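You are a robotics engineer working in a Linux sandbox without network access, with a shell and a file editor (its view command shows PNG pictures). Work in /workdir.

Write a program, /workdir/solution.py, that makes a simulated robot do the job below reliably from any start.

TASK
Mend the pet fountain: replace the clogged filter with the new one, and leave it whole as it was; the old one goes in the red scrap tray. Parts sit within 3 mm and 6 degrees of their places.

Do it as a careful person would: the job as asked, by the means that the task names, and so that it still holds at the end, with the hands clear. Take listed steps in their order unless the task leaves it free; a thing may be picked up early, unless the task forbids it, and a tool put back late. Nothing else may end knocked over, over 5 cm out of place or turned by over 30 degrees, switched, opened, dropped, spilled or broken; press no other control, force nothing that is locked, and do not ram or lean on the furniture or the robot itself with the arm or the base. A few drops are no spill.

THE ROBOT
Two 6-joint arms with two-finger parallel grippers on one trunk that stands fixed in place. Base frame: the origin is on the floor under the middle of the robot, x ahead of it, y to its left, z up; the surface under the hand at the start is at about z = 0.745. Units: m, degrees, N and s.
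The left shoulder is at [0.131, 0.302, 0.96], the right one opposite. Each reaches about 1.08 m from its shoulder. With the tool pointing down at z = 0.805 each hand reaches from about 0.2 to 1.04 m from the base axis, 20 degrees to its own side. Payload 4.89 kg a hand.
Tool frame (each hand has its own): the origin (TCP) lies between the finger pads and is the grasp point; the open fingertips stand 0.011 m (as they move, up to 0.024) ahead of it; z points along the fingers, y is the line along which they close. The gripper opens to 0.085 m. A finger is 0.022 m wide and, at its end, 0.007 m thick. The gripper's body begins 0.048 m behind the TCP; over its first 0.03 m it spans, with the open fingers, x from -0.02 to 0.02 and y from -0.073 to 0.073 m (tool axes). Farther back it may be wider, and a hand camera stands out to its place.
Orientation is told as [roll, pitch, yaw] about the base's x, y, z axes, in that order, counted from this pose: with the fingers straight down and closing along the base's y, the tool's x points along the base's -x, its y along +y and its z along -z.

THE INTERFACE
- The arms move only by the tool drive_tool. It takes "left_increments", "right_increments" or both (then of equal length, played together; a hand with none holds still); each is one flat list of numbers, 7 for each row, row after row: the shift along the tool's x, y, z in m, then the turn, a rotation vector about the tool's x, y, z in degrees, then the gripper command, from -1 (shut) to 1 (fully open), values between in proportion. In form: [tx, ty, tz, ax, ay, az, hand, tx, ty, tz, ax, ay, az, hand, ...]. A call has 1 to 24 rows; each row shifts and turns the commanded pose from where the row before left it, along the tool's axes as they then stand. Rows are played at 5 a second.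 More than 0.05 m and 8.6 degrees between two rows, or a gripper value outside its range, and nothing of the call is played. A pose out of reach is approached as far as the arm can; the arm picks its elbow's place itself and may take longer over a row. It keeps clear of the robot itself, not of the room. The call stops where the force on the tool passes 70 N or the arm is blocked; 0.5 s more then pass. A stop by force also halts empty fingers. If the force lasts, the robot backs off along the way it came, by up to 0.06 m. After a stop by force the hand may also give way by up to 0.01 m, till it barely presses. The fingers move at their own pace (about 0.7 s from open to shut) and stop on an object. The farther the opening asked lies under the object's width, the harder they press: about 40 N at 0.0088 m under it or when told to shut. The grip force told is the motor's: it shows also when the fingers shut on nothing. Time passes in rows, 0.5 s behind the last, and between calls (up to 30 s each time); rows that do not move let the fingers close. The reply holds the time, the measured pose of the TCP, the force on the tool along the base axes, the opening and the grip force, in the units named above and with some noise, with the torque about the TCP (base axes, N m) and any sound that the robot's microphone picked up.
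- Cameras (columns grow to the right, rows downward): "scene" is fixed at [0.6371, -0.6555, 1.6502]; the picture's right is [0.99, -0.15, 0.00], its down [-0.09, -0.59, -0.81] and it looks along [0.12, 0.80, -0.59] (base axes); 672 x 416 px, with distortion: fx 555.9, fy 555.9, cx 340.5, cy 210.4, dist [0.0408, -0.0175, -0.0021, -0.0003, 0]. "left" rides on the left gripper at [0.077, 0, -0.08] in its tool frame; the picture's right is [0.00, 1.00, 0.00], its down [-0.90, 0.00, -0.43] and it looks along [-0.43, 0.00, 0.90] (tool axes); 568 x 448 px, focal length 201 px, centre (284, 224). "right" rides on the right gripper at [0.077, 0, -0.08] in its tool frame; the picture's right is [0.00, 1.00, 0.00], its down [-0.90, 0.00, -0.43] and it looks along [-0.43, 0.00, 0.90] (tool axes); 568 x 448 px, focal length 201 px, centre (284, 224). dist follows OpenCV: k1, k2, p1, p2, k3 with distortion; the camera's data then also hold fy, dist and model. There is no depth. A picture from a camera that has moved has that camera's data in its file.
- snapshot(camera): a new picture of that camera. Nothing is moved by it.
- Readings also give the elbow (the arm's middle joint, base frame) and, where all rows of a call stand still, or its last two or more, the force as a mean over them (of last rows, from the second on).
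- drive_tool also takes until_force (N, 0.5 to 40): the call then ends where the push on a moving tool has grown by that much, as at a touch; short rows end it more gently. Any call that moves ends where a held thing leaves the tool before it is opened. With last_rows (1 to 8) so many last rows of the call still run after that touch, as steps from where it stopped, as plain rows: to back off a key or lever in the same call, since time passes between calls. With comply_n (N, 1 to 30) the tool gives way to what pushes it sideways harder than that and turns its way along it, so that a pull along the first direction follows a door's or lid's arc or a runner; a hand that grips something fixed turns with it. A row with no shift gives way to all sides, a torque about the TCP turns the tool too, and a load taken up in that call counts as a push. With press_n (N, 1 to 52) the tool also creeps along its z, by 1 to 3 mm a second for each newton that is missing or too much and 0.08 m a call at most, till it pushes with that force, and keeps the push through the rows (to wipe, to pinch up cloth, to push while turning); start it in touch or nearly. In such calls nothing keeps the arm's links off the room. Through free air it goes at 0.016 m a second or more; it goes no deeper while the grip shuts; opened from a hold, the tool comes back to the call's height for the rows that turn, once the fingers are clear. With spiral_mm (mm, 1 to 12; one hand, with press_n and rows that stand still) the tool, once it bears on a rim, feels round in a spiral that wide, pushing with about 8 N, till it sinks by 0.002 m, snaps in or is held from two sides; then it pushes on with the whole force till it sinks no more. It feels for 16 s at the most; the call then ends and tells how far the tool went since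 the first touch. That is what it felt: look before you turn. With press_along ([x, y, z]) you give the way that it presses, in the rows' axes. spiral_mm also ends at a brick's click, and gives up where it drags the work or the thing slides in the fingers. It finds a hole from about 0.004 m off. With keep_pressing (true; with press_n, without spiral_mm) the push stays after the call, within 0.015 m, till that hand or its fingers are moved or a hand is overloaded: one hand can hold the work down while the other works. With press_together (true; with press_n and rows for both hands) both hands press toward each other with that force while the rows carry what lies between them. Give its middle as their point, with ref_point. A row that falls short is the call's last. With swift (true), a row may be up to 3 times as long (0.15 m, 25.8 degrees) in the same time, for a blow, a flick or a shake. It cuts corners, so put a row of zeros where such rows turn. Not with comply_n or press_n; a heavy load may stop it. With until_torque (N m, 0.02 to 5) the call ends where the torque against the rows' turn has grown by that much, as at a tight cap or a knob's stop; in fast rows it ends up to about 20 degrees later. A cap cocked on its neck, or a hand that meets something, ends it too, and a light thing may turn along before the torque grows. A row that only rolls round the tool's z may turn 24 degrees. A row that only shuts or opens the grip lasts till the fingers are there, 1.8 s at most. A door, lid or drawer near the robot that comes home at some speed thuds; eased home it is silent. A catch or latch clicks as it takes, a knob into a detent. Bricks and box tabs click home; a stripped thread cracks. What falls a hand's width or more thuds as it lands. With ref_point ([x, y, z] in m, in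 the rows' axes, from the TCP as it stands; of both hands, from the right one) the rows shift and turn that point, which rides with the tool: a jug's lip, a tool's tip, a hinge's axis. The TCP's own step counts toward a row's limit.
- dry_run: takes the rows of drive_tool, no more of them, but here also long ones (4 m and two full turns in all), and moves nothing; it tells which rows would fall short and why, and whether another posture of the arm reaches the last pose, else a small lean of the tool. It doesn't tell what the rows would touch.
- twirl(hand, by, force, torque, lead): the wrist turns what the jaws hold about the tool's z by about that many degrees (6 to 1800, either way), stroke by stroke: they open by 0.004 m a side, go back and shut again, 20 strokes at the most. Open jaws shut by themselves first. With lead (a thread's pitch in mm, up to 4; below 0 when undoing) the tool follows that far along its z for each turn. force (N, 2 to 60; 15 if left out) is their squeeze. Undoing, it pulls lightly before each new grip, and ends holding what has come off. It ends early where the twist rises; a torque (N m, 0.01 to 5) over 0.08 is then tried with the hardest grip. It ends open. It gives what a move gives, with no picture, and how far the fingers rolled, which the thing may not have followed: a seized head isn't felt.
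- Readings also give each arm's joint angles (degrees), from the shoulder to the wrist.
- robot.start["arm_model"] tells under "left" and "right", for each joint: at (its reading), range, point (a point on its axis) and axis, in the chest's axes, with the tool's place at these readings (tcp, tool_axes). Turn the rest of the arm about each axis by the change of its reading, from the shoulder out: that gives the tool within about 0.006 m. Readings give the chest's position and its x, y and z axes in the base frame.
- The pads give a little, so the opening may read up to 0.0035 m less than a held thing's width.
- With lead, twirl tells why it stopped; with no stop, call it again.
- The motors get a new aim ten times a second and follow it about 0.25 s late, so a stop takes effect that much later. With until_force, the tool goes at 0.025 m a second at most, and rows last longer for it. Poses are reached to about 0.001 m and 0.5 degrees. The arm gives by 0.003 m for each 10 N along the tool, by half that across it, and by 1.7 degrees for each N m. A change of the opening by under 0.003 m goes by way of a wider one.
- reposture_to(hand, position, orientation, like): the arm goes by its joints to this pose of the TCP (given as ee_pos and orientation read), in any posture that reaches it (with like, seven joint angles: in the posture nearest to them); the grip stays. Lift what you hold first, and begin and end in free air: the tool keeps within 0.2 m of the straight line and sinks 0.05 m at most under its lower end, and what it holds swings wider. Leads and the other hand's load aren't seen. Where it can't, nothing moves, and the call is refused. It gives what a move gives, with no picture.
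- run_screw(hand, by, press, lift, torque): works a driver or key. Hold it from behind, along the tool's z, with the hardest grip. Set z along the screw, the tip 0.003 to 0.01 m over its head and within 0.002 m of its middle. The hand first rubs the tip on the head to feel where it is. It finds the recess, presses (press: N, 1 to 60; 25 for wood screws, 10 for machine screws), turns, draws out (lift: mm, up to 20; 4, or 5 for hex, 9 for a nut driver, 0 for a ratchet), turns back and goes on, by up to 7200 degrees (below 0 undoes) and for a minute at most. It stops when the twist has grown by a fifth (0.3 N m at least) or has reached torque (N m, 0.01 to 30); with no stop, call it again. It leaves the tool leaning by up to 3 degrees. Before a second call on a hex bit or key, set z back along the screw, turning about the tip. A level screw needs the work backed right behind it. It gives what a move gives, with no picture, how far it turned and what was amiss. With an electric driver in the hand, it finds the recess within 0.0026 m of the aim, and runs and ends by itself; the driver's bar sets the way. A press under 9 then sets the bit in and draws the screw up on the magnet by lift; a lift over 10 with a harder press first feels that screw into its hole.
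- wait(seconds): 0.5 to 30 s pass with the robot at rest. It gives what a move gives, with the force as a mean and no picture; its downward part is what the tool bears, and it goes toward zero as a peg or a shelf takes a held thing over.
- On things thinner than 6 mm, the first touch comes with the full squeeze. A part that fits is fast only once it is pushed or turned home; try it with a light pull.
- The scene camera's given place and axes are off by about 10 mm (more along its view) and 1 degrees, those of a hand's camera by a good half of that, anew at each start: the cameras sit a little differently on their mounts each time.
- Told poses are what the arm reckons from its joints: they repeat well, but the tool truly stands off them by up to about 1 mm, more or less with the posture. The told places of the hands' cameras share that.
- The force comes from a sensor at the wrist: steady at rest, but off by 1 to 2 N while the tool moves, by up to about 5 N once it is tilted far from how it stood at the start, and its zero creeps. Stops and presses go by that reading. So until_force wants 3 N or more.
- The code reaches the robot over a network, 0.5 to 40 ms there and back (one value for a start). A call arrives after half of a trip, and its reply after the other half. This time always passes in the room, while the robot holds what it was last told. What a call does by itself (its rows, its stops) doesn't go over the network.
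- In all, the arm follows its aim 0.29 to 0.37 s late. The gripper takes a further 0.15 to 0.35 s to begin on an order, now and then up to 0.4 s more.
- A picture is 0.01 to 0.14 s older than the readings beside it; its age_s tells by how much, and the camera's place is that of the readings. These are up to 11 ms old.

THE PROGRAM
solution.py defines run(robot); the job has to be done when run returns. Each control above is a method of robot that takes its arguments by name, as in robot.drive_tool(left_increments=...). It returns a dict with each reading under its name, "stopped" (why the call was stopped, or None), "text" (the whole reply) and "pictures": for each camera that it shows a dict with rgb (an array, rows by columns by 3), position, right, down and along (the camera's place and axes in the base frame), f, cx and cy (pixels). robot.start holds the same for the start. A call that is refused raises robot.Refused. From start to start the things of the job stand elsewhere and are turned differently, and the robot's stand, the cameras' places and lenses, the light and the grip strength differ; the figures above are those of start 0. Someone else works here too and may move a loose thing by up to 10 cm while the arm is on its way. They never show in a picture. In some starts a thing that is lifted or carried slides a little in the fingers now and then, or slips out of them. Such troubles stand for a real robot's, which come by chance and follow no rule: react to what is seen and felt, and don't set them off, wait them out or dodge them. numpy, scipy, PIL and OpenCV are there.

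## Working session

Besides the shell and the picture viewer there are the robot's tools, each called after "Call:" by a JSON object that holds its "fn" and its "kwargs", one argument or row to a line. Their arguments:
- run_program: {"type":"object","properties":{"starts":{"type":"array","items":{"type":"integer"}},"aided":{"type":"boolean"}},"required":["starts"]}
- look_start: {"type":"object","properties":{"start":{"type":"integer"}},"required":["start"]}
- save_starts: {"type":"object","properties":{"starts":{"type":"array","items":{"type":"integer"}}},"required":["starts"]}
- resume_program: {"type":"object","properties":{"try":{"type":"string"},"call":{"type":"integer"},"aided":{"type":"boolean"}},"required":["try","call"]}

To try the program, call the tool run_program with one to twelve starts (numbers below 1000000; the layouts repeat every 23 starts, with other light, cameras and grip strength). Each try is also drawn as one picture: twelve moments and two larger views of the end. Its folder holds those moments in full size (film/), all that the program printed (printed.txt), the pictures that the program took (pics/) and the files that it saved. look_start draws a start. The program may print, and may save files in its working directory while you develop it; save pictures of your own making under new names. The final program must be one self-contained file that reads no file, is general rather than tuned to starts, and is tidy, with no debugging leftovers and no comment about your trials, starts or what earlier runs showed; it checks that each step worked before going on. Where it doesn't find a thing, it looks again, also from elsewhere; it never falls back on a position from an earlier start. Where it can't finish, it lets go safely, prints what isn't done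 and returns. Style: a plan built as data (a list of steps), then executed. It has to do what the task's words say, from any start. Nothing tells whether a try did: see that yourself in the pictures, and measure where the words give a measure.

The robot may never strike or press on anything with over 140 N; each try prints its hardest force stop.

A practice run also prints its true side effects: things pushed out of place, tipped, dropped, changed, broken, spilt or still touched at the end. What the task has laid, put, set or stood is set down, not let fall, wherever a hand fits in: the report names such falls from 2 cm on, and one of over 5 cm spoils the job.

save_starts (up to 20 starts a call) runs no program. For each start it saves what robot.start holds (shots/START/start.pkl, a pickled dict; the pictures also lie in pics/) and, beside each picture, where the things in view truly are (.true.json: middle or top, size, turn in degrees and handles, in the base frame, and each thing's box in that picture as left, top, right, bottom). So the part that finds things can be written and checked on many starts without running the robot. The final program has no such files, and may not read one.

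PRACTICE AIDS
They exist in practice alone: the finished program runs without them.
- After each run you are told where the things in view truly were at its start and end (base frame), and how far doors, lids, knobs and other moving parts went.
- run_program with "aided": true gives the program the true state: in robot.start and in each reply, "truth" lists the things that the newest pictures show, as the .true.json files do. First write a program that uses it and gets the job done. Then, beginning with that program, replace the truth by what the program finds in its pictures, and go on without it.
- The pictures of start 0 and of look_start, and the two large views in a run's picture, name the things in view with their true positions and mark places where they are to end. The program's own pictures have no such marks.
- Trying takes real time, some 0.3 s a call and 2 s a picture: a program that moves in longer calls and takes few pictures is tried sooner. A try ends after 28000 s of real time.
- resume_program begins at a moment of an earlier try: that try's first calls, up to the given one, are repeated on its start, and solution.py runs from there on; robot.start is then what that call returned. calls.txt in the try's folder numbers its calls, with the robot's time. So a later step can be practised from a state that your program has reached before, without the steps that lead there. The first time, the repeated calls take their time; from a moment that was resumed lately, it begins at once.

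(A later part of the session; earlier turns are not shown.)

```bash
cd /workdir; cat src/d_scene.py src/e_arm.py
```

```text
# ---------------------------------------------------------------- finding the flat things

@dataclass
class Frame:
    """The place and turn of a thing that stands level."""
    place: np.ndarray
    yaw: float

    def axes(self):
        return np.stack([heading(self.yaw), heading(self.yaw + 90), UP], 1)

    def at(self, local):
        return self.place + np.asarray(local) @ self.axes().T

    def local(self, points):
        return (points - self.place) @ self.axes()


def rectangle(half_x, half_y, z):
    return np.array([(-half_x, -half_y, z), (half_x, -half_y, z), (half_x, half_y, z), (-half_x, half_y, z)])


# The faces of each thing in its own frame, which lies on the table.
BOARD = [rectangle(0.33, 0.16, 0.01)]
TRAY = [rectangle(0.055, 0.045, 0.032), rectangle(0.055, 0.045, 0.011)]
LEAFLET = [np.array([(-0.21, -0.095, 0.0), (0.21, -0.095, 0.0), (0.21, 0.058, 0.265), (-0.21, 0.058, 0.265)]),
           rectangle(0.21, 0.096, 0.002)]


def edge_pairs(faces, margin):
    """Points just inside and just outside the edges of some rectangles."""
    pairs = []
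    for corners in faces:
        for start, end in zip(corners, np.roll(corners, -1, 0)):
            out = (start + end) / 2 - corners.mean(0)
            out *= margin / np.linalg.norm(out)
            pairs += [(point - out, point + out) for point in np.linspace(start, end, 14)[1:-1]]
    return np.array(pairs)


def fit_frame(views, kind, faces, places, yaws, coarse):
    """The frame in which the faces' edges best part the pixels of a kind from the others."""
    def scorer(margin, blur):
        images = [cv2.GaussianBlur(kind(view.rgb), (0, 0), blur) for view in views]
        pairs = edge_pairs(faces, margin)

        def score(places, yaw):
            points = places[:, None] + Frame(np.zeros(3), yaw).at(pairs.reshape(-1, 3))
            total = 0
            for view, image in zip(views, images):
                value, seen = view.sample(image, points, cv2.INTER_LINEAR), view.sees(points)
                total += ((value[:, ::2] - value[:, 1::2]) * (seen[:, ::2] & seen[:, 1::2])).mean(1)
            return total / len(views)
        return score

    rough = scorer(coarse, 2)
    scores = np.array([rough(places, yaw) for yaw in yaws])
    turn, spot = np.unravel_index(scores.argmax(), scores.shape)
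    pose, steps = np.r_[places[spot, :2], yaws[turn]], np.diag([coarse / 2, coarse / 2, 2])
    for score in (rough, scorer(0.004, 1)):
        result = minimize(lambda p: -score(np.array([[p[0], p[1], TABLE_Z]]), p[2])[0], pose,
                          method="Nelder-Mead", options={"initial_simplex": np.vstack([pose, pose + steps])})
        pose = result.x
    return Frame(np.array([pose[0], pose[1], TABLE_Z]), float(pose[2])), -float(result.fun)


def not_wood(rgb):
    return 1 - woodness(rgb)


def find_board(views):
    places = square(np.array([0.8, 0.2, TABLE_Z]), 0.45, 0.025).reshape(-1, 3)
    board, score = fit_frame(views, not_wood, BOARD, places, np.arange(-45, 135, 5), 0.02)
    return board if score > 0.25 else None


def find_leaflet(views, board):
    places = square(board.at([0, 0.45, 0]), 0.35, 0.02).reshape(-1, 3)
    places = places[board.local(places)[:, 1] > 0.2]
    leaflet, score = fit_frame(views, not_wood, LEAFLET, places, board.yaw + np.arange(-40, 41, 5), 0.018)
    return leaflet if score > 0.15 else None


def find_tray(views, board):
    points = square(board.at([0, 0, 0.03]), 0.5, 0.005)
    red = sum(view.sample(redness(view.rgb), points) * view.sees(points) for view in views)
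    red = cv2.blur(red, (15, 15)) * (np.abs(board.local(points)[..., 1]) < 0.3)
    places = square(at_height(points[np.unravel_index(red.argmax(), red.shape)], TABLE_Z), 0.03, 0.006)
    tray, score = fit_frame(views, redness, TRAY, places.reshape(-1, 3), board.yaw + np.arange(-90, 90, 10), 0.008)
    return tray if score > 0.15 else None


def find_fountain(view, board):
    """Roughly where the fountain stands, by its yellow spout."""
    points = square(at_height(board.place, BOARD_Z + SPOUT.seat + SPOUT.height), 0.35, 0.002)
    yellow = cv2.GaussianBlur(view.sample(yellowness(view.rgb), points) * view.sees(points), (0, 0), 5)
    blue = cv2.blur(view.sample(blueness(view.rgb), points), (41, 41))
    score = yellow * (blue > 0.03) * (np.abs(board.local(points)[..., 1]) < 0.16)
    top = np.unravel_index(score.argmax(), score.shape)
    return at_height(points[top], BOARD_Z) if score[top] > 0.12 else None


def table_depth(views, board):
    """How far the table reaches behind the board's middle."""
    along, back = np.meshgrid(np.arange(-0.15, 0.3, 0.01), np.arange(0.3, 0.9, 0.004))
    points = board.at(np.stack([along, back, 0 * back], -1))
    seen = sum(view.sees(points) for view in views).sum(1)
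    wood = sum(view.sample(woodness(view.rgb), points) * view.sees(points) for view in views).sum(1)
    return float(back[np.cumsum(wood - 0.5 * seen).argmax(), 0])


def grey_balance(view, board):
    """The factors that make the board grey."""
    points = board.at(square(np.array([-0.2, 0.0, 0.01]), 0.1, 0.004))
    colour = np.median(view.sample(view.rgb, points)[view.sees(points)], 0)
    return colour.mean() / colour


# ---------------------------------------------------------------- calibrating the camera

def spout_mouth(view, guess):
    """The pixel of the dark mouth in the yellow spout, or None."""
    points = square(guess, 0.045, 0.001)
    yellow = cv2.GaussianBlur(view.sample(yellowness(view.rgb), points) * view.sees(points), (0, 0), 9)
    if yellow.max() < 0.2:
        return None
    points = square(points[np.unravel_index(yellow.argmax(), yellow.shape)], 0.012, 0.00025)
    red = view.sample(view.rgb, points)[..., 0].copy()
    pit = cv2.GaussianBlur(red, (0, 0), 20) - cv2.GaussianBlur(red, (0, 0), 10)
    return view.pixel(points[np.unravel_index(pit.argmax(), pit.shape)])


def fit_mount(views, bowl):
    """The camera's true mount and the disc's place, from pictures of the whole fountain, or None."""
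    mouth = bowl + (SPOUT.seat + SPOUT_MOUTH) * UP
    mouths = [(view, spout_mouth(view, mouth)) for view in views]
    mouths = [(view, pixel) for view, pixel in mouths if pixel is not None]
    if len(mouths) < 5:
        return None

    def misfit(unknowns, holes):
        errors = [unknowns[:3] * 40, unknowns[3:6] * 20]
        for view in views:
            view.remount(unknowns[:6])
        errors += [0.3 * (view.pixel(unknowns[6:9]) - pixel) for view, pixel in mouths]
        errors += [(view.pixel(disc_holes(unknowns[9:])[found]) - pixels).ravel() for view, found, pixels in holes]
        return np.concatenate(errors)

    unknowns = least_squares(misfit, np.r_[np.zeros(6), mouth], args=([],), loss="soft_l1", f_scale=0.2).x
    misfit(unknowns, [])
    disc = unknowns[6:9] - (SPOUT.seat + SPOUT_MOUTH - DISC.seat) * UP
    dots = [dark_dots(view) for view in views]
    turn = max(np.arange(0, 360 / HOLE_COUNT), key=lambda turn: sum(
        match_holes(view, spots, np.r_[disc, turn, 0, 0], 0.002)[0].sum() for view, spots in zip(views, dots)))
    unknowns = np.r_[unknowns, disc, turn, 0, 0]
    for slack in (0.004, 0.002):
        holes = [(view, *match_holes(view, spots, unknowns[9:], slack)[:2]) for view, spots in zip(views, dots)]
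        unknowns = least_squares(misfit, unknowns, args=(holes,), loss="cauchy", f_scale=0.4, x_scale="jac").x
        errors = np.abs(misfit(unknowns, holes))
    if sum(found.sum() >= 8 for _, found, _ in holes) < 4 or np.median(errors) > 0.4:
        return None
    return unknowns[:6], unknowns[9:12]

# ---------------------------------------------------------------- the arms

SHOULDERS = {"left": np.array([0.06, 0.42, 0.96]), "right": np.array([0.06, -0.42, 0.96])}
WRIST = 0.242


def arm_pan(side, tcp, axes):
    """The azimuth of the plane in which an arm bends."""
    reach = tcp - WRIST * axes[:, 2] - SHOULDERS[side]
    offset = np.degrees(np.arcsin(0.134 / max(np.hypot(*reach[:2]), 0.2)))
    return bearing(reach) + np.copysign(offset, SHOULDERS[side][1])


def lean_of(tcp, axes):
    """The left tool's azimuth, counted from the wrist's stop, and its tilt."""
    stop = arm_pan("left", tcp, axes)
    azimuth = stop + (bearing(axes[:, 1]) + 90 - stop) % 360
    return azimuth, float(np.degrees(np.arctan2(axes[:, 2] @ heading(azimuth), -axes[2, 2])))


def way_between(start, end, count):
    """Poses of the left tool on a straight way that doesn't turn the wrist past its stop."""
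    leans = np.linspace(lean_of(*start), lean_of(*end), count + 1)
    return [(tcp, leaning(*lean)) for tcp, lean in zip(np.linspace(start[0], end[0], count + 1), leans)][1:]


def arm_shape(side, tcp, axes):
    """Balls that cover an arm with its hand camera, as centres and radii, and the reach to spare."""
    shoulder, wrist, pan = SHOULDERS[side], tcp - WRIST * axes[:, 2], arm_pan(side, tcp, axes)
    sign = np.sign(shoulder[1])
    ahead, outer = heading(pan), heading(pan + 90 * sign)
    link = sign * np.cross(axes[:, 2], outer)
    link /= np.linalg.norm(link)
    knuckle = wrist - 0.1 * link
    forearm_end = knuckle + 0.127 * outer
    out, up = (forearm_end - shoulder) @ ahead, forearm_end[2] - shoulder[2]
    span = np.hypot(out, up)
    rise = np.arctan2(up, out) + np.arccos(min((0.425 ** 2 + span ** 2 - 0.392 ** 2) / (0.85 * span), 1))
    elbow = shoulder + 0.425 * (np.cos(rise) * ahead + np.sin(rise) * UP) - 0.007 * outer
    camera = tcp + axes @ CAMERA
    limbs = [(elbow - 0.145 * outer, elbow, 0.06), (elbow, forearm_end, 0.045),
             (forearm_end + 0.03 * outer, knuckle, 0.043), (knuckle - 0.045 * link, wrist, 0.043),
             (tcp - 0.28 * axes[:, 2], tcp - 0.11 * axes[:, 2], 0.043),
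             (camera - 0.01 * axes[:, 2], camera - 0.03 * axes[:, 2], 0.028)]
    centres = np.vstack([np.linspace(start, end, 12) for start, end, _ in limbs])
    twisted = axes[:, 0] @ link > np.cos(np.radians(8))
    return centres, np.repeat([radius for *_, radius in limbs], 12), -1.0 if twisted else 0.817 - span


class Arm:
    """Straight moves of one hand, each checked against the robot's reply."""

    def __init__(self, robot, side):
        self.robot, self.side, self.reply = robot, side, robot.start
        self.place, self.axes = self.measured()
        self.opening = WIDEST
        self.holding = self.slipped = False

    def reading(self, name):
        return np.array(self.reply[f"{self.side}_{name}"])

    def measured(self):
        return self.reading("ee_pos"), posture(*self.reading("orientation"))

    def play(self, steps, **guards):
        """Play these shifts and turns; returns whether a touch that was asked for ended them."""
        grip = self.opening / WIDEST * 2 - 1
        rows = [float(value) for step in steps for value in (*step, grip)]
        self.reply = self.robot.drive_tool(**{f"{self.side}_increments": rows}, **guards)
        stop, (place, axes) = self.reply["stopped"] or "", self.measured()
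        lag = Rotation.from_matrix(axes @ self.axes.T).as_rotvec()
        far_off = np.linalg.norm(place - self.place) > 0.004 or np.linalg.norm(lag) > 0.025
        short = "out of reach" in self.reply["text"]
        unloaded = np.linalg.norm(self.reading("force")) < 4.5
        if stop or short or "press_n" in guards or (far_off and unloaded):
            self.place, self.axes = place, axes
        elif unloaded:
            self.place = self.place + 0.3 * (place - self.place)
            self.axes = turned(0.3 * lag) @ self.axes
        if self.holding and ("left the tool" in stop or self.reading("finger_force") < 3):
            self.open_to(self.opening + 0.03)
            self.slipped = True
            raise Setback("it slipped out of the fingers")
        if stop and not guards and np.any(steps):
            raise Trouble(f"the {self.side} arm was stopped: {stop}")
        if short and far_off and np.any(steps):
            raise Setback(f"the {self.side} arm fell short")
        return bool(stop)

    def go(self, place, axes=None, step=0.04, turn=7.0, **guards):
        """Move straight to a pose; returns whether a touch ended the move."""
        goal = place, self.axes if axes is None else axes
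        while True:
            start, distance = (self.place, self.axes), np.linalg.norm(place - self.place)
            if self.side == "left" and axes is not None:
                angle = np.hypot(*np.subtract(lean_of(*goal), lean_of(*start)))
                count = int(max(distance / step, angle / turn)) + 1
                poses = way_between(start, goal, count)
            else:
                spin = Rotation.from_matrix(self.axes.T @ goal[1]).as_rotvec()
                count = int(max(distance / step, np.degrees(np.linalg.norm(spin)) / turn)) + 1
                poses = [(self.place + share * (place - self.place), self.axes @ turned(share * spin))
                         for share in np.linspace(0, 1, count + 1)[1:]]
            steps = []
            for tcp, after in poses[:24]:
                spin = Rotation.from_matrix(self.axes.T @ after).as_rotvec(degrees=True)
                steps.append(np.r_[self.axes.T @ (tcp - self.place), spin])
                self.place, self.axes = tcp, after
            touched = self.play(steps, **guards)
            if touched or count <= 24:
                return touched

    def open_to(self, opening):
        self.opening, self.holding = min(opening, WIDEST), False
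        self.play([np.zeros(6)])
        return float(self.reading("width"))
```

```bash
cd /workdir; cat src/f_room.py
```

```text
# ---------------------------------------------------------------- grips, and room for them

TILT = 30       # lets the post pass the palm, and puts the camera straight over a held part
HOVER = 0.11
HIGH_Z, CLEAR_Z = 1.2, 0.915
TURNING_PLACE = np.array([0.6, 0.05, 0.0])      # near enough for the left hand to turn any way


def hanging(part):
    """How far below a part something may hang: the cage tends to cling to the disc."""
    return CAGE.height if part is DISC else 0.0


def part_grip(part, foot, azimuth, tilt=TILT):
    """The left tool's pose for holding a part that stands there."""
    tip, sin, cos = fingertip(part.waist - 0.002), np.sin(np.radians(tilt)), np.cos(np.radians(tilt))
    back, up = tip * sin - np.copysign(0.011 * cos - 0.002, sin), part.bite + tip * cos + 0.011 * abs(sin)
    return foot - back * heading(azimuth) + up * UP, leaning(azimuth, tilt)


def lowest(tcp, axes, opening):
    return tcp[2] + (np.vstack(gripper_blocks(opening)) @ axes[2]).min()


def fallen_grips(part, seen):
    """Grips with a level closing line on a part that lies anyhow: pose, width, tilt, and the part's lean."""
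    middle, axis = seen.middle(part), np.array(seen.axis)
    for azimuth in bearing(axis) + np.arange(0, 360, 10):
        skew = abs(axis @ heading(azimuth + 90))
        lean = np.degrees(np.arctan2(-axis @ heading(azimuth), axis[2]))
        for tilt in range(-45, 71, 5):
            axes = leaning(azimuth, tilt)
            if skew > 0.97 and part not in (DOME, DISC):
                width, point, lean = part.height, middle - (part.radius - 0.012) * axes[:, 2], None
            elif skew < 0.2 and part is not DISC:
                width, point = part.waist, middle
            elif skew < 0.05 and abs(tilt - lean) < 33:
                width, point = part.waist, middle + 0.009 * axis
            else:
                continue
            tcp = point - (fingertip(width) - 0.007) * axes[:, 2]
            short = middle[2] - part.depth(axis[2]) + 0.002 - lowest(tcp, axes, width)
            if short < 0.008:
                yield (tcp + max(short, 0) * UP, axes), width, tilt, lean, skew * (lean is not None)


def leaflet_grip(leaflet, back=0.0):
    """The right tool's pose for holding the leaflet's near edge, or so far short of that."""
    low, far, _, high = leaflet.at(LEAFLET[0])
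    along, rising = (far - low) / np.linalg.norm(far - low), (high - low) / np.linalg.norm(high - low)
    sin, cos = np.sin(np.radians(33)), np.cos(np.radians(33))
    x, z = -sin * along - cos * rising, cos * along - sin * rising
    return low + 0.12 * rising + 0.026 * along - (0.024 + back) * z, np.stack([x, np.cross(z, x), z], 1)


def usual_azimuth(place):
    return bearing(place - SHOULDERS["left"]) + 35


def camera_pose(target, turn, tilt, distance, right=0.0, up=0.0):
    """The left tool's pose for seeing a target so far to the right and up in the picture."""
    axes = leaning(usual_azimuth(target) + turn, tilt)
    sight_line = axes @ (np.array([-0.43, right, 0.9]) + up * np.array([0.9, 0, 0.43]))
    return target - distance * sight_line - axes @ CAMERA, axes


def outside(*gaps):
    return np.linalg.norm(np.maximum(gaps, 0), axis=0)


@cache
def gripper_skin(opening):
    points = [np.linspace(block[:, None], block, 4)[:2].reshape(-1, 3) for block in gripper_blocks(opening)]
    return np.unique(np.vstack(points), axis=0)


class Table:
    """What is known of the things on the table."""

    def __init__(self, board, depth, leaflet, bowl, tray):
        self.board, self.depth, self.leaflet, self.bowl, self.tray = board, depth, leaflet, bowl, tray
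        self.loose = {}         # the parts that are off the post, with their places
        self.overviews = []

    def seat(self, part):
        return self.bowl + part.seat * UP

    def off_board(self, places):
        """How far places are beyond the board's edge; below zero on the board."""
        return (np.abs(self.board.local(places)) - BOARD[0][2])[..., :2].max(-1)

    def ground(self, place):
        return at_height(place, BOARD_Z if self.off_board(place) < 0 else TABLE_Z)

    def in_tray(self, place):
        return (np.abs(self.tray.local(place)) < [0.05, 0.04, 0.045]).all()

    def place_of(self, part):
        return self.loose.get(part, self.seat(part))

    def raised(self, place):
        """Whether a place is as high over the ground as the cage's top."""
        return abs(place[2] - self.ground(place)[2] - CAGE.height) < 0.005

    def cage_covered(self):
        return DISC in self.loose and self.raised(self.loose[DISC])

    def note(self, part, seen):
        """Record where a part is seen, with its height put right if it is near a known one."""
        rise = seen[2] - self.seat(part)[2]
        if apart(seen, self.bowl) < 0.004 and -0.007 < rise < 0.005:
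            self.loose.pop(part, None)
            if part is DISC and rise > -0.0022:     # without the cage the disc sits lower
                self.loose.pop(CAGE, None)
            return at_height(seen, self.seat(part)[2])
        ground = self.ground(seen)
        if part is DISC and self.raised(seen):
            self.loose[CAGE], seen = ground, ground + CAGE.height * UP
        self.loose[part] = ground if abs(ground[2] - seen[2]) < 0.004 else seen
        return self.loose[part]

    def gaps(self, points, part=None, over_post=False):
        """How far each point is from everything but the ground and this part."""
        x, y, z = self.leaflet.local(points).T
        face = 0.5 * z - 0.866 * (y + 0.097)
        gaps = [outside(np.abs(x) - 0.21, np.maximum(face, outside(z - 0.265, y - 0.096)))]
        x, y, z = self.board.local(points).T
        gaps += [outside(-0.25 - x, self.depth - y), outside(-0.31 - x, self.depth + 0.03 - y)]
        gaps.append(np.where(points[:, 2] < BOARD_Z + 0.0005, np.maximum(self.off_board(points), 0), 1))
        radius, z = apart(points, self.bowl), points[:, 2] - BOARD_Z
        gaps.append(outside(np.abs(radius - 0.083) - 0.004, z - BOWL.height))
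        if not over_post:
            gaps += [outside(radius - 0.008, z - POST_HEIGHT - 0.005), outside(radius - 0.024, z - OLD_FILTER.seat)]
            gaps += [outside(radius - other.waist / 2, z - other.seat - other.height)
                     for other in (*FILTERS, CAGE, DOME, SPOUT) if other not in self.loose and other is not part]
        gaps += [outside(apart(points, place) - other.radius, points[:, 2] - place[2] - other.height)
                 for other, place in self.loose.items() if other is not part]
        if part is not OLD_FILTER:
            gaps.append(outside(*(np.abs(self.tray.local(points)) - TRAY[0][2]).T))
        return np.min(gaps, 0)

    def room(self, side, tcp, axes, skin, part=None):
        """The least gap that an arm leaves, with more weight for its gripper; below zero if out of reach."""
        centres, radii, spare = arm_shape(side, tcp, axes)
        over_post = part is not None and apart(tcp, self.bowl) < 0.02
        gaps = self.gaps(np.vstack([centres, tcp + skin @ axes.T]), part, over_post)
        arm = np.minimum(gaps[:len(radii)], centres[:, 2] - BOARD_Z) - radii
        return min(arm.min(), 2.5 * gaps[len(radii):].min(initial=1), 4 * spare)

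    def roomiest(self, poses):
        """The first of these poses of the open left hand that has ample room, else the best, or None."""
        rooms = [min(self.room("left", *pose, gripper_skin(WIDEST)), 0.02) for pose in poses]
        return poses[int(np.argmax(rooms))] if max(rooms) > 0.005 else None

    def way(self, start, end, low):
        """Poses that take the left hand over everything, at least so high; None if there is no room."""
        def room(way):
            poses = [pose for leg in zip([start] + way, way + [end]) for pose in way_between(*leg, 8)]
            rooms = [self.room("left", *pose, gripper_skin(WIDEST)) if pose[0][2] > low - 0.001
                     else 4 * arm_shape("left", *pose)[2] for pose in poses[:-1]]
            return min(*rooms, 0.015)

        heights = [(max(start[0][2], z), max(end[0][2], z)) for z in (low, 1.05, HIGH_Z)]
        heights += [(z, z) for z in (1.1, 1.0, low)]
        ways = [[(at_height(start[0], first), start[1]), (at_height(end[0], last), end[1])] for first, last in heights]
        for z in (low + 0.03, 1.1):
            turns = [(at_height(TURNING_PLACE, z), leaning(lean_of(*pose)[0], 0)) for pose in (start, end)]
            ways += [[ways[0][0], *turns, ways[0][1]], [ways[5][0], *turns, ways[5][1]]]
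        best = next((way for way in ways if room(way) >= 0.015), None) or max(ways, key=room)
        return best if room(best) > -0.015 else None

    def best_lean(self, part, feet, tilts=(TILT,)):
        """The most room that the left arm can have with the part at all these places, and its lean."""
        skin, usual = gripper_skin(part.waist + 0.022), usual_azimuth(feet[0])
        options = []
        for tilt in tilts:
            for azimuth in usual + np.r_[-21:15:3, 15:150:10]:
                room = min(self.room("left", *part_grip(part, foot, azimuth, tilt), skin, part) for foot in feet)
                oddness = abs(azimuth - usual) + 4 * abs(tilt - TILT)
                options.append((min(room, 0.03) - oddness * 3e-5, room, azimuth, tilt))
        return max(options)[1:]

    def grip_lean(self, part, foot, tilt=TILT):
        """The room and azimuth for gripping a part at a place and for hovering over that."""
        return self.best_lean(part, [foot, at_height(foot, max(foot[2] + HOVER, CARRY_Z + hanging(part)))], [tilt])[:2]

    def free_spot(self, part):
        """A level place for a part, on the board's near half or on the table behind that."""
        grid = self.board.at(square(np.array([-0.2, 0.1, 0]), 0.4, 0.01))
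        wood = sum((view.sample(woodness(view.rgb), grid) - 0.5) * view.sees(grid) for view in self.overviews)
        step = self.off_board(grid)
        firm = (wood > 0) | (step < 0.02)
        inland = 0.01 * cv2.distanceTransform(firm.astype(np.uint8), cv2.DIST_L2, 5) - part.radius
        along = self.board.local(grid)[..., 0]
        fit = ((step < -part.radius - 0.008) | (step > part.radius + 0.025)) & (inland > 0.025)
        fit &= (along > -0.33) & (along < -0.03) & (apart(grid, self.bowl) > BOWL.radius)
        spots = at_height(grid[fit], BOARD_Z + 0.002)
        gaps = self.gaps(spots, part) - part.radius
        if part is not DISC and DISC not in self.loose:
            gaps = np.minimum(gaps, apart(spots, self.free_spot(DISC)) - DISC.radius - part.radius)
        worth = np.minimum(gaps, 0.05) + 0.1 * np.minimum(inland[fit], 0.1) - 0.03 * apart(spots, self.bowl)
        for index in np.argsort(-worth)[:90:3]:
            spot = self.ground(spots[index])
            if gaps[index] > 0.004 and self.grip_lean(part, spot)[0] > 0.02:
                return spot
        raise Trouble(f"there is no room to set the {part.name} down")

    def righting(self, part, seen):
        """Poses for gripping a fallen part and for setting it down as upright as can be, and its width."""
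        def room(pose, width):
            skin = gripper_skin(width + 0.016)
            return min(self.room("left", pose[0] + rise * UP, pose[1], skin, part) for rise in (0, 0.05, 0.16))

        def set_down(grip, width, tilt, rise):
            hold = grip[1].T @ (seen.middle(part) - grip[0])
            poses = [(spot + part.depth(rise) * UP - axes @ hold, axes)
                     for axes in (leaning(usual_azimuth(spot) + turn, tilt) for turn in range(-15, 320, 15))]
            short = max(spot[2] + 0.002 - lowest(*poses[0], width), 0)
            poses = [(tcp + short * UP, axes) for tcp, axes in poses]
            pose = max(poses, key=lambda pose: min(room(pose, width), 0.015))
            return pose if short < 0.012 and room(pose, width) > 0.004 else None

        spot = self.free_spot(part)
        grips = [(min(room(pose, width), 0.015), pose, width, *rest) for pose, width, *rest in fallen_grips(part, seen)]
        steepest = np.degrees(np.arctan2(part.radius, part.height / 2)) - 6
        options = []
        for spare, pose, width, tilt, lean, skew in grips:
            for rank, goal in enumerate((0, 20, 40, steepest, 90, None)):
                if (lean is None) == (goal is None) and spare > 0:
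                    final = tilt if lean is None else tilt - lean + np.copysign(goal, lean)
                    rise = seen.axis[2] if lean is None else np.cos(np.radians(goal))
                    cost = rank + 4 * skew - 100 * spare + (abs(tilt - 15) ** 2 + abs(final - 15) ** 2) / 5000
                    options.append((cost, pose, width, final, rise))
        tried = set()
        for _, pose, width, final, rise in sorted(options, key=lambda option: option[0]):
            if -45 <= final <= 81 and (key := (round(final / 3), rise)) not in tried:
                tried.add(key)
                if down := set_down(pose, width, final, rise):
                    return pose, down, width
        raise Trouble(f"the hand can't get at the {part.name}")

    def way_to_tray(self):
        """The places of the clogged filter from over the post to the tray's floor."""
        along = self.tray.axes()[:, 0]
        goal = self.tray.place - 0.02 * along * np.sign(along @ (self.tray.place - self.bowl))
        return [at_height(self.bowl + 0.42 * (goal - self.bowl), CARRY_Z),
                at_height(goal, TRAY_FLOOR_Z + 0.04), at_height(goal, TRAY_FLOOR_Z)]

    def scrap_lean(self):
        return self.best_lean(OLD_FILTER, [self.seat(OLD_FILTER)] + self.way_to_tray(), range(TILT, 46, 3))

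    def leaflet_siding(self):
        """Where the leaflet leaves the left arm its way to the tray, within the right arm's reach."""
        def worth(leaflet):
            trial = Table(self.board, self.depth, leaflet, self.bowl, self.tray)
            return min(trial.scrap_lean()[0], trial.room("right", *leaflet_grip(leaflet), np.empty((0, 3))), 0.03)

        places = [self.board.at([along, self.depth - 0.135, 0]) for along in (0.05, 0.1, 0.125, 0.15, 0.17)]
        return max((Frame(place, self.board.yaw) for place in places), key=worth)
```

```bash
cd /workdir; cat src/g_job.py
```

```text
# ---------------------------------------------------------------- the job

RIGHT_REST = np.array([0.45, -0.3, 1.05])
# Places of the hand, and its azimuth, for a first look at the table.
LOOKOUTS = [((0.55, 0.12), 45), ((0.5, 0.35), 50), ((0.55, -0.05), 30)]
# Azimuth from the usual one, tilt, distance, and where the fountain is in the picture.
CALIBRATION_SHOTS = [(0, 30, 0.4, 0, 0.3), (0, 50, 0.27, 0, 0), (0, 30, 0.2, 0, 0), (0, 10, 0.24, 0, 0),
                     (40, 25, 0.22, 0.1, 0), (70, 0, 0.24, 0.4, 0.1), (145, -20, 0.24, 0.3, 0),
                     (145, -8, 0.25, 0.1, -0.1)]
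# Places over the board, in its frame, from which to look for a part.
STATIONS = [(-0.28, -0.03), (-0.08, 0.0), (-0.22, 0.22), (-0.42, -0.08), (0.08, 0.0), (-0.15, -0.12)]
INSPECTION_SHOTS = [(0, 25, 0.19), (0, 10, 0.16, 0.7, -0.1), (0, 35, 0.16, 0, 0.55), (0, 10, 0.16, -0.7, -0.1)]


class Mender:
    def __init__(self, robot):
        self.robot = robot
        self.left, self.right = Arm(robot, "left"), Arm(robot, "right")
        self.mount, self.balance = np.zeros(6), 1.0
        self.table = self.leaflet_home = None
        self.part = None                # the part that the left hand took last,
        self.hold = np.zeros(3)         # its foot in the tool's frame,
        self.tilt = TILT                # and the hand's tilt that keeps it level
        self.unseen = []                # parts that haven't been seen to stand since they were touched

    # ------------------------------------------------------------ looking

    def snapshot(self):
        picture = self.robot.snapshot(camera="left")["pictures"]["left"]
        return View(picture, self.left.measured(), self.left.reading("width"), self.mount, self.balance)

    def look(self):
        """A view without the leaflet, which shows drawings of the parts, and without a held part."""
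        view = self.snapshot()
        if self.left.holding:
            self.feel_hold(view)
            rim = self.held_foot() + SPOKES[::6] * (self.part.radius + 0.001)
            view.hide(np.vstack([rim, rim + self.part.height * UP]))
        view.hide(self.table.leaflet.at(np.vstack(LEAFLET)))
        return view

    def held_foot(self):
        tcp, axes = self.left.measured()
        return tcp + axes @ self.hold

    def feel_hold(self, view):
        seen = sight(view, self.part, self.held_foot(), 0.015, 0.002)
        if seen:
            tcp, axes = self.left.measured()
            self.hold = axes.T @ (seen.place - tcp)

    def spot_bowl(self, view):
        """Follow the bowl; returns whether it was seen."""
        seen = sight(view, BOWL, self.table.bowl, 0.01, 0.0005) or sight(view, BOWL, self.table.bowl, 0.13, 0.0005)
        if seen:
            self.table.bowl = at_height(seen.place, self.table.bowl[2])
        return bool(seen)

    def overlook(self, which):
        """A view of the board and the leaflet from above."""
        along, back, turn = [(-0.2, 0.1, 20), (-0.33, 0.3, 5)][which]
        board = self.table.board
        self.travel(at_height(board.at([along, back, 0]), HIGH_Z), leaning(board.yaw + turn, 32))
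        return self.snapshot()

    def spot_leaflet(self):
        for which in (1, 0):
            view = self.overlook(which)
            leaflet = find_leaflet([view], self.table.board)
            if leaflet:
                view.hide(leaflet.at(np.vstack(LEAFLET)))
                self.table.leaflet = leaflet
                self.table.overviews.append(view)
                return leaflet
        raise Setback("the leaflet isn't to be seen")

    def peer(self, target, turn, tilt, distance, *aside):
        """A view of a target from about that side and distance, or None if the arm has no room."""
        pose = self.table.roomiest([camera_pose(target, turn + more, tilt, distance * farther, *aside)
                                    for farther in (1, 1.25, 1.5) for more in (0, 20, 40, 60)])
        if pose:
            self.travel(*pose)
            return self.look()

    def inspect(self, part, middle):
        """How a part lies, from several sides."""
        views = []
        for shot in INSPECTION_SHOTS[:1] if part is DISC else INSPECTION_SHOTS:
            if view := self.peer(middle, *shot):
                views.append(view)
        if part is DISC and views:
            return fit_tilted_disc(views[0], middle, 0.03)
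        if len(views) > 1:
            return way_up(views, part, fit_lying(views, part, middle))
        return Sighting(middle, 0.0)

    def search(self, part):
        """Look for a part over its last place, then from one station after another."""
        table = self.table
        stations = [table.board.at([along, back, 0.01]) for along, back in STATIONS]
        for middle in [table.ground(table.place_of(part))] * (part in self.unseen) + stations:
            view = self.peer(middle, 0, TILT, 0.36)
            if not view:
                continue
            self.spot_bowl(view)
            guesses = [(middle, 0.25), (middle + hanging(part) * UP, 0.25),
                       (table.seat(DISC), 0.09), (table.seat(part), 0.02)]
            found = [seen for guess, span in guesses if (seen := sight(view, part, guess, span, 0.006))]
            found.sort(key=lambda seen: -seen.quality)
            if found and found[0].quality > 0.7 and part in FILTERS:
                return found[0]
            if part is DISC:
                found.append(fit_tilted_disc(view, middle + 0.03 * UP, 0.2))
            else:
                found += [fit_lying([view], part, place + part.height / 2 * UP)
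                          for place in likely_places(view, part, middle, 0.25, 3, standing=False)]
            best = max(found, key=lambda seen: seen.quality, default=None)
            if best and best.quality > 0.4 and (seen := self.inspect(part, best.middle(part))).quality > 0.4:
                return seen
        raise Trouble(f"the {part.name} isn't to be found")

    def locate(self, part, tilt=TILT):
        """Hover over a part till it is seen at rest; returns its place."""
        table = self.table
        for _ in range(8):
            guess = table.place_of(part)
            self.travel(*part_grip(part, guess + HOVER * UP, table.grip_lean(part, guess, tilt)[1], tilt))
            view = self.look()
            if part not in table.loose:
                self.spot_bowl(view)
            expected = table.place_of(part)
            seen = sight(view, part, expected, 0.02, 0.004) or sight(view, part, expected, 0.13, 0.004)
            if not seen:
                self.unseen = [part]
                self.recover()
            elif apart(table.note(part, seen.place), guess) < 0.004:
                return table.note(part, seen.place)
        raise Setback(f"the {part.name} doesn't come to rest")

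    # ------------------------------------------------------------ moving

    def travel(self, place, axes):
        """Take the left hand to a pose, over all that is on the way."""
        arm, way = self.left, []
        if apart(arm.place, place) > 0.015 or np.abs(arm.axes - axes).max() > 0.1:
            low = CLEAR_Z + arm.holding * (0.01 + 2 * hanging(self.part))
            way = self.table.way((arm.place, arm.axes), (place, axes), low)
            if way is None:
                raise Trouble("the left arm has no way to go")
        for pose in way + [(place, axes)]:
            if np.linalg.norm(pose[0] - arm.place) > 0.003 or np.abs(pose[1] - arm.axes).max() > 0.02:
                arm.go(*pose)

    def carry(self, foot, azimuth=None, step=0.03, **guards):
        """Move the held part, level, to a place; returns whether a touch ended the move."""
        if azimuth is None:
            return self.left.go(foot - self.left.axes @ self.hold, None, step, **guards)
        axes = leaning(azimuth, self.tilt)
        return self.left.go(foot - axes @ self.hold, axes, step, **guards)

    def lift(self):
        self.carry(at_height(self.left.place + self.left.axes @ self.hold, CARRY_Z + hanging(self.part)), step=0.015)

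    def descend(self, part, place, axes):
        """Put the open fingers round a part."""
        if self.left.go(place, axes, step=0.005, until_force=6):
            self.left.go(self.left.place + 0.05 * UP)
            self.unseen = [part]
            raise Setback(f"the fingers met something by the {part.name}")

    def grasp(self, part, foot, width):
        arm = self.left
        tcp, axes = arm.measured()
        self.unseen = [part, CAGE] if part is DISC else [part]
        if abs(arm.open_to(width - 0.009) - width + 0.001) > 0.004 or arm.reading("finger_force") < 10:
            arm.open_to(width + 0.02)
            raise Setback(f"the fingers didn't shut on the {part.name}")
        self.part, self.hold, arm.holding = part, axes.T @ (foot - tcp) * [1, 0, 1], True
        self.table.loose[part] = foot

    def pick(self, part, tilt=TILT):
        """Grip a part wherever it stands and lift it over the post's height."""
        table, arm = self.table, self.left
        if not arm.holding:
            arm.opening = min(part.waist + 0.022, WIDEST)
            foot = self.locate(part, tilt)
            room, azimuth = table.grip_lean(part, foot, tilt)
            if room <= 0:
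                self.move_out(part, Sighting(foot, 1.0))
                raise Setback(f"the {part.name} stood in a tight place")
            for height in (0.045, 0.0):
                pose = part_grip(part, foot + height * UP, azimuth, tilt)
                arm.go(*pose) if height else self.descend(part, *pose)
                seen = sight(self.look(), part, foot, 0.015, 0.003)
                if not seen or apart(seen.place, foot) > 0.004:
                    raise Setback(f"the {part.name} has moved")
                foot = table.note(part, seen.place)
            self.tilt = tilt
            self.grasp(part, foot, part.waist)
        self.lift()

    def lower(self, part):
        """Bring the held part down on a free spot; returns where it touched."""
        spot = self.table.free_spot(part)
        self.carry(at_height(spot, CARRY_Z + hanging(part)), self.table.grip_lean(part, spot, self.tilt)[1])
        self.look()
        self.carry(spot + (hanging(part) + 0.05) * UP, step=0.02)
        if not self.carry(spot - 0.012 * UP, step=0.005, until_force=3):
            raise Setback(f"the {part.name} met no ground")
        return self.table.note(part, self.held_foot())

    def let_go(self, part):
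        """Open, rise, and see that the part stands."""
        foot = self.table.note(part, self.held_foot())
        self.left.open_to(part.waist + 0.02)
        self.left.go(self.left.place + 0.08 * UP, step=0.02)
        seen = sight(self.look(), part, foot, 0.02, 0.004)
        if not seen or seen.tilt() > 4:
            raise Setback(f"the {part.name} doesn't stand where it was put")
        self.table.note(part, seen.place)
        self.unseen = []

    def slide_on(self, part):
        """Slide the held part down the post to its seat."""
        table, arm, over = self.table, self.left, CARRY_Z + hanging(part)
        azimuth = table.grip_lean(part, table.seat(part))[1]
        for side in (0, 40, -40):
            self.carry(at_height(table.bowl, over) - (part.radius + 0.05) * heading(azimuth + side), azimuth)
            if self.spot_bowl(self.look()):
                break
        else:
            raise Setback("the bowl isn't to be seen")
        self.carry(at_height(table.bowl, over), azimuth)
        for _ in range(5):
            view = self.look()
            if part is not DISC:
                self.spot_bowl(view)
            error = (table.bowl - self.held_foot()) * FLAT
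            if np.linalg.norm(error) > 0.0003:
                arm.go(arm.place + error)
            if np.linalg.norm(error) < 0.001:
                break
        force = 15 if part is SPOUT else 8
        for feeling in (False, True, True):
            if feeling:
                arm.play([np.zeros(6)] * 2, press_n=force, spiral_mm=4, press_along=(-arm.axes[2]).tolist())
            drop = self.held_foot()[2] - table.seat(part)[2]
            if drop > 0.003:
                arm.go(arm.place - (drop + 0.008) * UP, step=0.005, until_force=force)
            if self.held_foot()[2] < table.seat(part)[2] + 0.003:
                break
        else:
            self.carry(at_height(self.held_foot(), over + part.height))
            self.lower(part)
            arm.open_to(part.waist + 0.02)
            raise Setback(f"the {part.name} didn't slide down the post")
        self.let_go(part)
        if part in table.loose:
            raise Setback(f"the {part.name} isn't in its seat")

    def move_out(self, part, seen):
        """Grip a part as it lies and set it down in the open, as upright as can be; returns its axis then."""
        arm = self.left
        self.table.loose[part] = seen.middle(part) - part.height / 2 * UP
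        grip, (tcp, axes), width = self.table.righting(part, seen)
        arm.opening = width + 0.016
        self.travel(grip[0] + 0.06 * UP, grip[1])
        self.descend(part, *grip)
        self.grasp(part, self.table.loose[part], width)
        try:
            self.travel(tcp + (hanging(part) + 0.03) * UP, axes)
            arm.go(tcp - 0.004 * UP, step=0.004, until_force=3)
        finally:
            self.table.loose[part] = self.table.ground(self.held_foot())
        arm.open_to(width + 0.025)
        arm.go(arm.place + 0.08 * UP, step=0.02)
        return axes @ grip[1].T @ seen.axis

    def stand_up(self, part):
        """Find a part that may have fallen, and see to it that it stands."""
        table, expected = self.table, np.zeros(3)
        for _ in range(6):
            seen = self.search(part)
            if abs(seen.axis[2]) < 0.3 and expected @ seen.axis < -0.5:
                seen = seen.reversed(part)
            if part is OLD_FILTER and table.in_tray(seen.middle(part)):
                table.loose[part] = seen.middle(part)
                return
            if seen.tilt() < (3 if part is DISC else 8):
                place = table.note(part, seen.place)
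                if part not in table.loose or place[2] == table.ground(place)[2] or table.cage_covered() and part is DISC:
                    return
            expected = self.move_out(part, seen)
        raise Trouble(f"the {part.name} won't stand")

    def recover(self):
        """Look after the parts that left the hand unseen."""
        table = self.table
        if self.unseen and not self.left.holding:
            if self.part is self.unseen[0] and self.left.slipped:
                table.loose[self.part], self.left.slipped = table.ground(self.held_foot()), False
            for part in list(self.unseen):
                hidden = table.cage_covered() or DISC not in table.loose and CAGE not in table.loose
                if part is not CAGE or not hidden:
                    self.stand_up(part)
            self.unseen = []

    def slide_leaflet(self, goal):
        """Take the leaflet by its near edge with the right hand and slide it along the table."""
        table, arm = self.table, self.right
        start = self.spot_leaflet()
        arm.opening = 0.05
        tcp, axes = leaflet_grip(start, 0.08)
        arm.go(tcp + 0.05 * UP, axes)
        try:
            arm.go(tcp, axes)
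            if apart(start.place, self.spot_leaflet().place) > 0.01:
                raise Setback("the leaflet has moved")
            if arm.go(*leaflet_grip(start), step=0.005, until_force=6) or not 0.001 < arm.open_to(0) < 0.01:
                raise Setback("the fingers missed the leaflet's edge")
            arm.holding, self.leaflet_home = True, self.leaflet_home or start
            for share in (1 / 3, 2 / 3, 1):
                stage = Frame(start.place + share * (goal.place - start.place), start.yaw + share * (goal.yaw - start.yaw))
                if arm.go(*leaflet_grip(stage), step=0.005, turn=2, until_force=20):
                    raise Setback("the leaflet caught on something")
        finally:
            arm.open_to(0.05)
            arm.go(arm.place - 0.08 * arm.axes[:, 2], step=0.02)
            arm.go(arm.place + 0.05 * UP)
            arm.go(RIGHT_REST, posture(0, 0, 0))
        now = self.spot_leaflet()
        if apart(now.place, goal.place) > 0.025 or abs(now.yaw - goal.yaw) > 8:
            raise Setback("the leaflet didn't follow the hand")

    # ------------------------------------------------------------ the steps

    def first_look(self):
        self.right.go(RIGHT_REST)
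        self.left.go(at_height(self.left.place, HIGH_Z))
        for place, azimuth in LOOKOUTS:
            self.left.go(np.array([*place, HIGH_Z]), leaning(azimuth, 35))
            view = self.snapshot()
            board = find_board([view])
            leaflet = board and find_leaflet([view], board)
            if not leaflet:
                continue
            balance = grey_balance(view, board)
            view.rgb *= balance
            self.balance = self.balance * balance
            view.hide(leaflet.at(np.vstack(LEAFLET)))
            bowl, tray = find_fountain(view, board), find_tray([view], board)
            if bowl is not None and tray:
                return Table(board, table_depth([view], board), leaflet, bowl, tray)
        raise Trouble("the fountain, its board, the tray and the leaflet aren't all to be found")

    def survey(self):
        self.table = table = self.first_look()
        views = [view for shot in CALIBRATION_SHOTS if (view := self.peer(table.bowl + 0.085 * UP, *shot))]
        calibration = fit_mount(views, table.bowl)
        if calibration is None:
            raise Setback("the camera couldn't be calibrated")
        self.mount, table.bowl = calibration[0], calibration[1] - DISC.seat * UP
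        views = [self.overlook(which) for which in (0, 1)]
        table.board = find_board(views) or table.board
        table.leaflet = find_leaflet(views, table.board) or table.leaflet
        for view in views:
            view.hide(table.leaflet.at(np.vstack(LEAFLET)))
        table.tray = find_tray(views, table.board) or table.tray
        table.depth, table.overviews = table_depth(views, table.board), views

    def clear_way(self):
        if self.leaflet_home or self.table.scrap_lean()[0] < 0.02:
            self.slide_leaflet(self.table.leaflet_siding())

    def take_off(self, part):
        if self.left.holding or part not in self.table.loose:
            self.pick(part)
            self.lower(part)
            self.let_go(part)

    def scrap(self, part):
        table = self.table
        if not self.left.holding and table.in_tray(table.place_of(part)):
            return
        self.pick(part, table.scrap_lean()[2])
        self.carry(table.way_to_tray()[0], table.best_lean(part, table.way_to_tray()[:1], [self.tilt])[1])
        table.tray = find_tray([self.look()], table.board) or table.tray
        half_way, over, floor = table.way_to_tray()
        room, azimuth, _ = table.best_lean(part, [half_way, over, floor], [self.tilt])
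        if room <= 0:
            raise Trouble("the arm can't get to the tray")
        self.carry(over, azimuth)
        tray = find_tray([self.look()], table.board)
        if not tray or apart(tray.place, table.tray.place) > 0.016:
            raise Setback("the tray has moved")
        if not self.carry(floor - 0.01 * UP, step=0.004, until_force=3) or self.held_foot()[2] > floor[2] + 0.006:
            raise Setback(f"the {part.name} didn't reach the tray's floor")
        foot = table.note(part, self.held_foot())
        self.left.open_to(part.waist + 0.01)
        self.left.go(self.left.place - 0.05 * self.left.axes[:, 2] + 0.02 * UP, step=0.015)
        seen = sight(self.look(), part, foot, 0.03, 0.003)
        self.carry(half_way + 0.02 * UP)
        if not (seen and table.in_tray(seen.place)):
            raise Setback(f"the {part.name} isn't seen in the tray")
        self.unseen = []

    def fit(self, part):
        if part is DISC:
            self.fit_cage()
        if part in self.table.loose:
            self.pick(part)
            self.slide_on(part)

    def fit_cage(self):
        """The cage may stand under the disc; if it clings to that, both go on together."""
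        table = self.table
        if CAGE not in table.loose:
            return
        if self.part is DISC and self.left.holding or table.cage_covered() or DISC not in table.loose:
            self.pick(DISC)
            if table.raised(self.lower(DISC)):
                self.lift()
                self.slide_on(DISC)
            else:
                self.let_go(DISC)
        if DISC in table.loose:
            self.fit(CAGE)
        if CAGE in table.loose:
            raise Setback("the cage isn't under the disc")

    def put_leaflet_back(self):
        if self.leaflet_home:
            self.slide_leaflet(self.leaflet_home)
            self.leaflet_home = None
        else:
            self.overlook(0)

    def withdraw(self):
        """Set down what is held, put the leaflet back if it has room, and clear the hands."""
        if self.left.holding:
            self.lift()
            self.lower(self.part)
            self.left.open_to(WIDEST)
        self.left.go(at_height(self.left.place, max(self.left.place[2], CLEAR_Z)))
        if self.table and all(self.table.ground(place)[2] == BOARD_Z for place in self.table.loose.values()):
            self.put_leaflet_back()


PLAN = [
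    ("survey the table and calibrate the camera", Mender.survey),
    ("slide the leaflet out of the arm's way", Mender.clear_way),
    ("find the new filter", Mender.stand_up, NEW_FILTER),
    ("take off the spout", Mender.take_off, SPOUT),
    ("take off the dome", Mender.take_off, DOME),
    ("take off the disc", Mender.take_off, DISC),
    ("take off the cage", Mender.take_off, CAGE),
    ("lay the clogged filter in the scrap tray", Mender.scrap, OLD_FILTER),
    ("fit the new filter", Mender.fit, NEW_FILTER),
    ("fit the cage", Mender.fit_cage),
    ("fit the disc", Mender.fit, DISC),
    ("fit the dome", Mender.fit, DOME),
    ("push the spout home", Mender.fit, SPOUT),
    ("put the leaflet back", Mender.put_leaflet_back),
]
TRIES = 6


def carry_out(mender, words, action, *arguments):
    for _ in range(TRIES):
        try:
            mender.recover()
            return action(mender, *arguments)
        except Setback as setback:
            print(f"Again: {words}, as {setback}.")
    raise Trouble(f"{TRIES} tries have failed")


def run(robot):
    mender = Mender(robot)
    for number, step in enumerate(PLAN):
        try:
            carry_out(mender, *step)
        except (Trouble, robot.Refused) as trouble:
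            print(f"Stopped, as {trouble}. Not done: " + "; ".join(words for words, *_ in PLAN[number:]) + ".")
            try:
                mender.withdraw()
            except (Trouble, Setback, robot.Refused) as trouble:
                print(f"Couldn't tidy up, as {trouble}.")
            return
    print("The fountain is whole, with the new filter; the clogged one lies in the scrap tray.")
```

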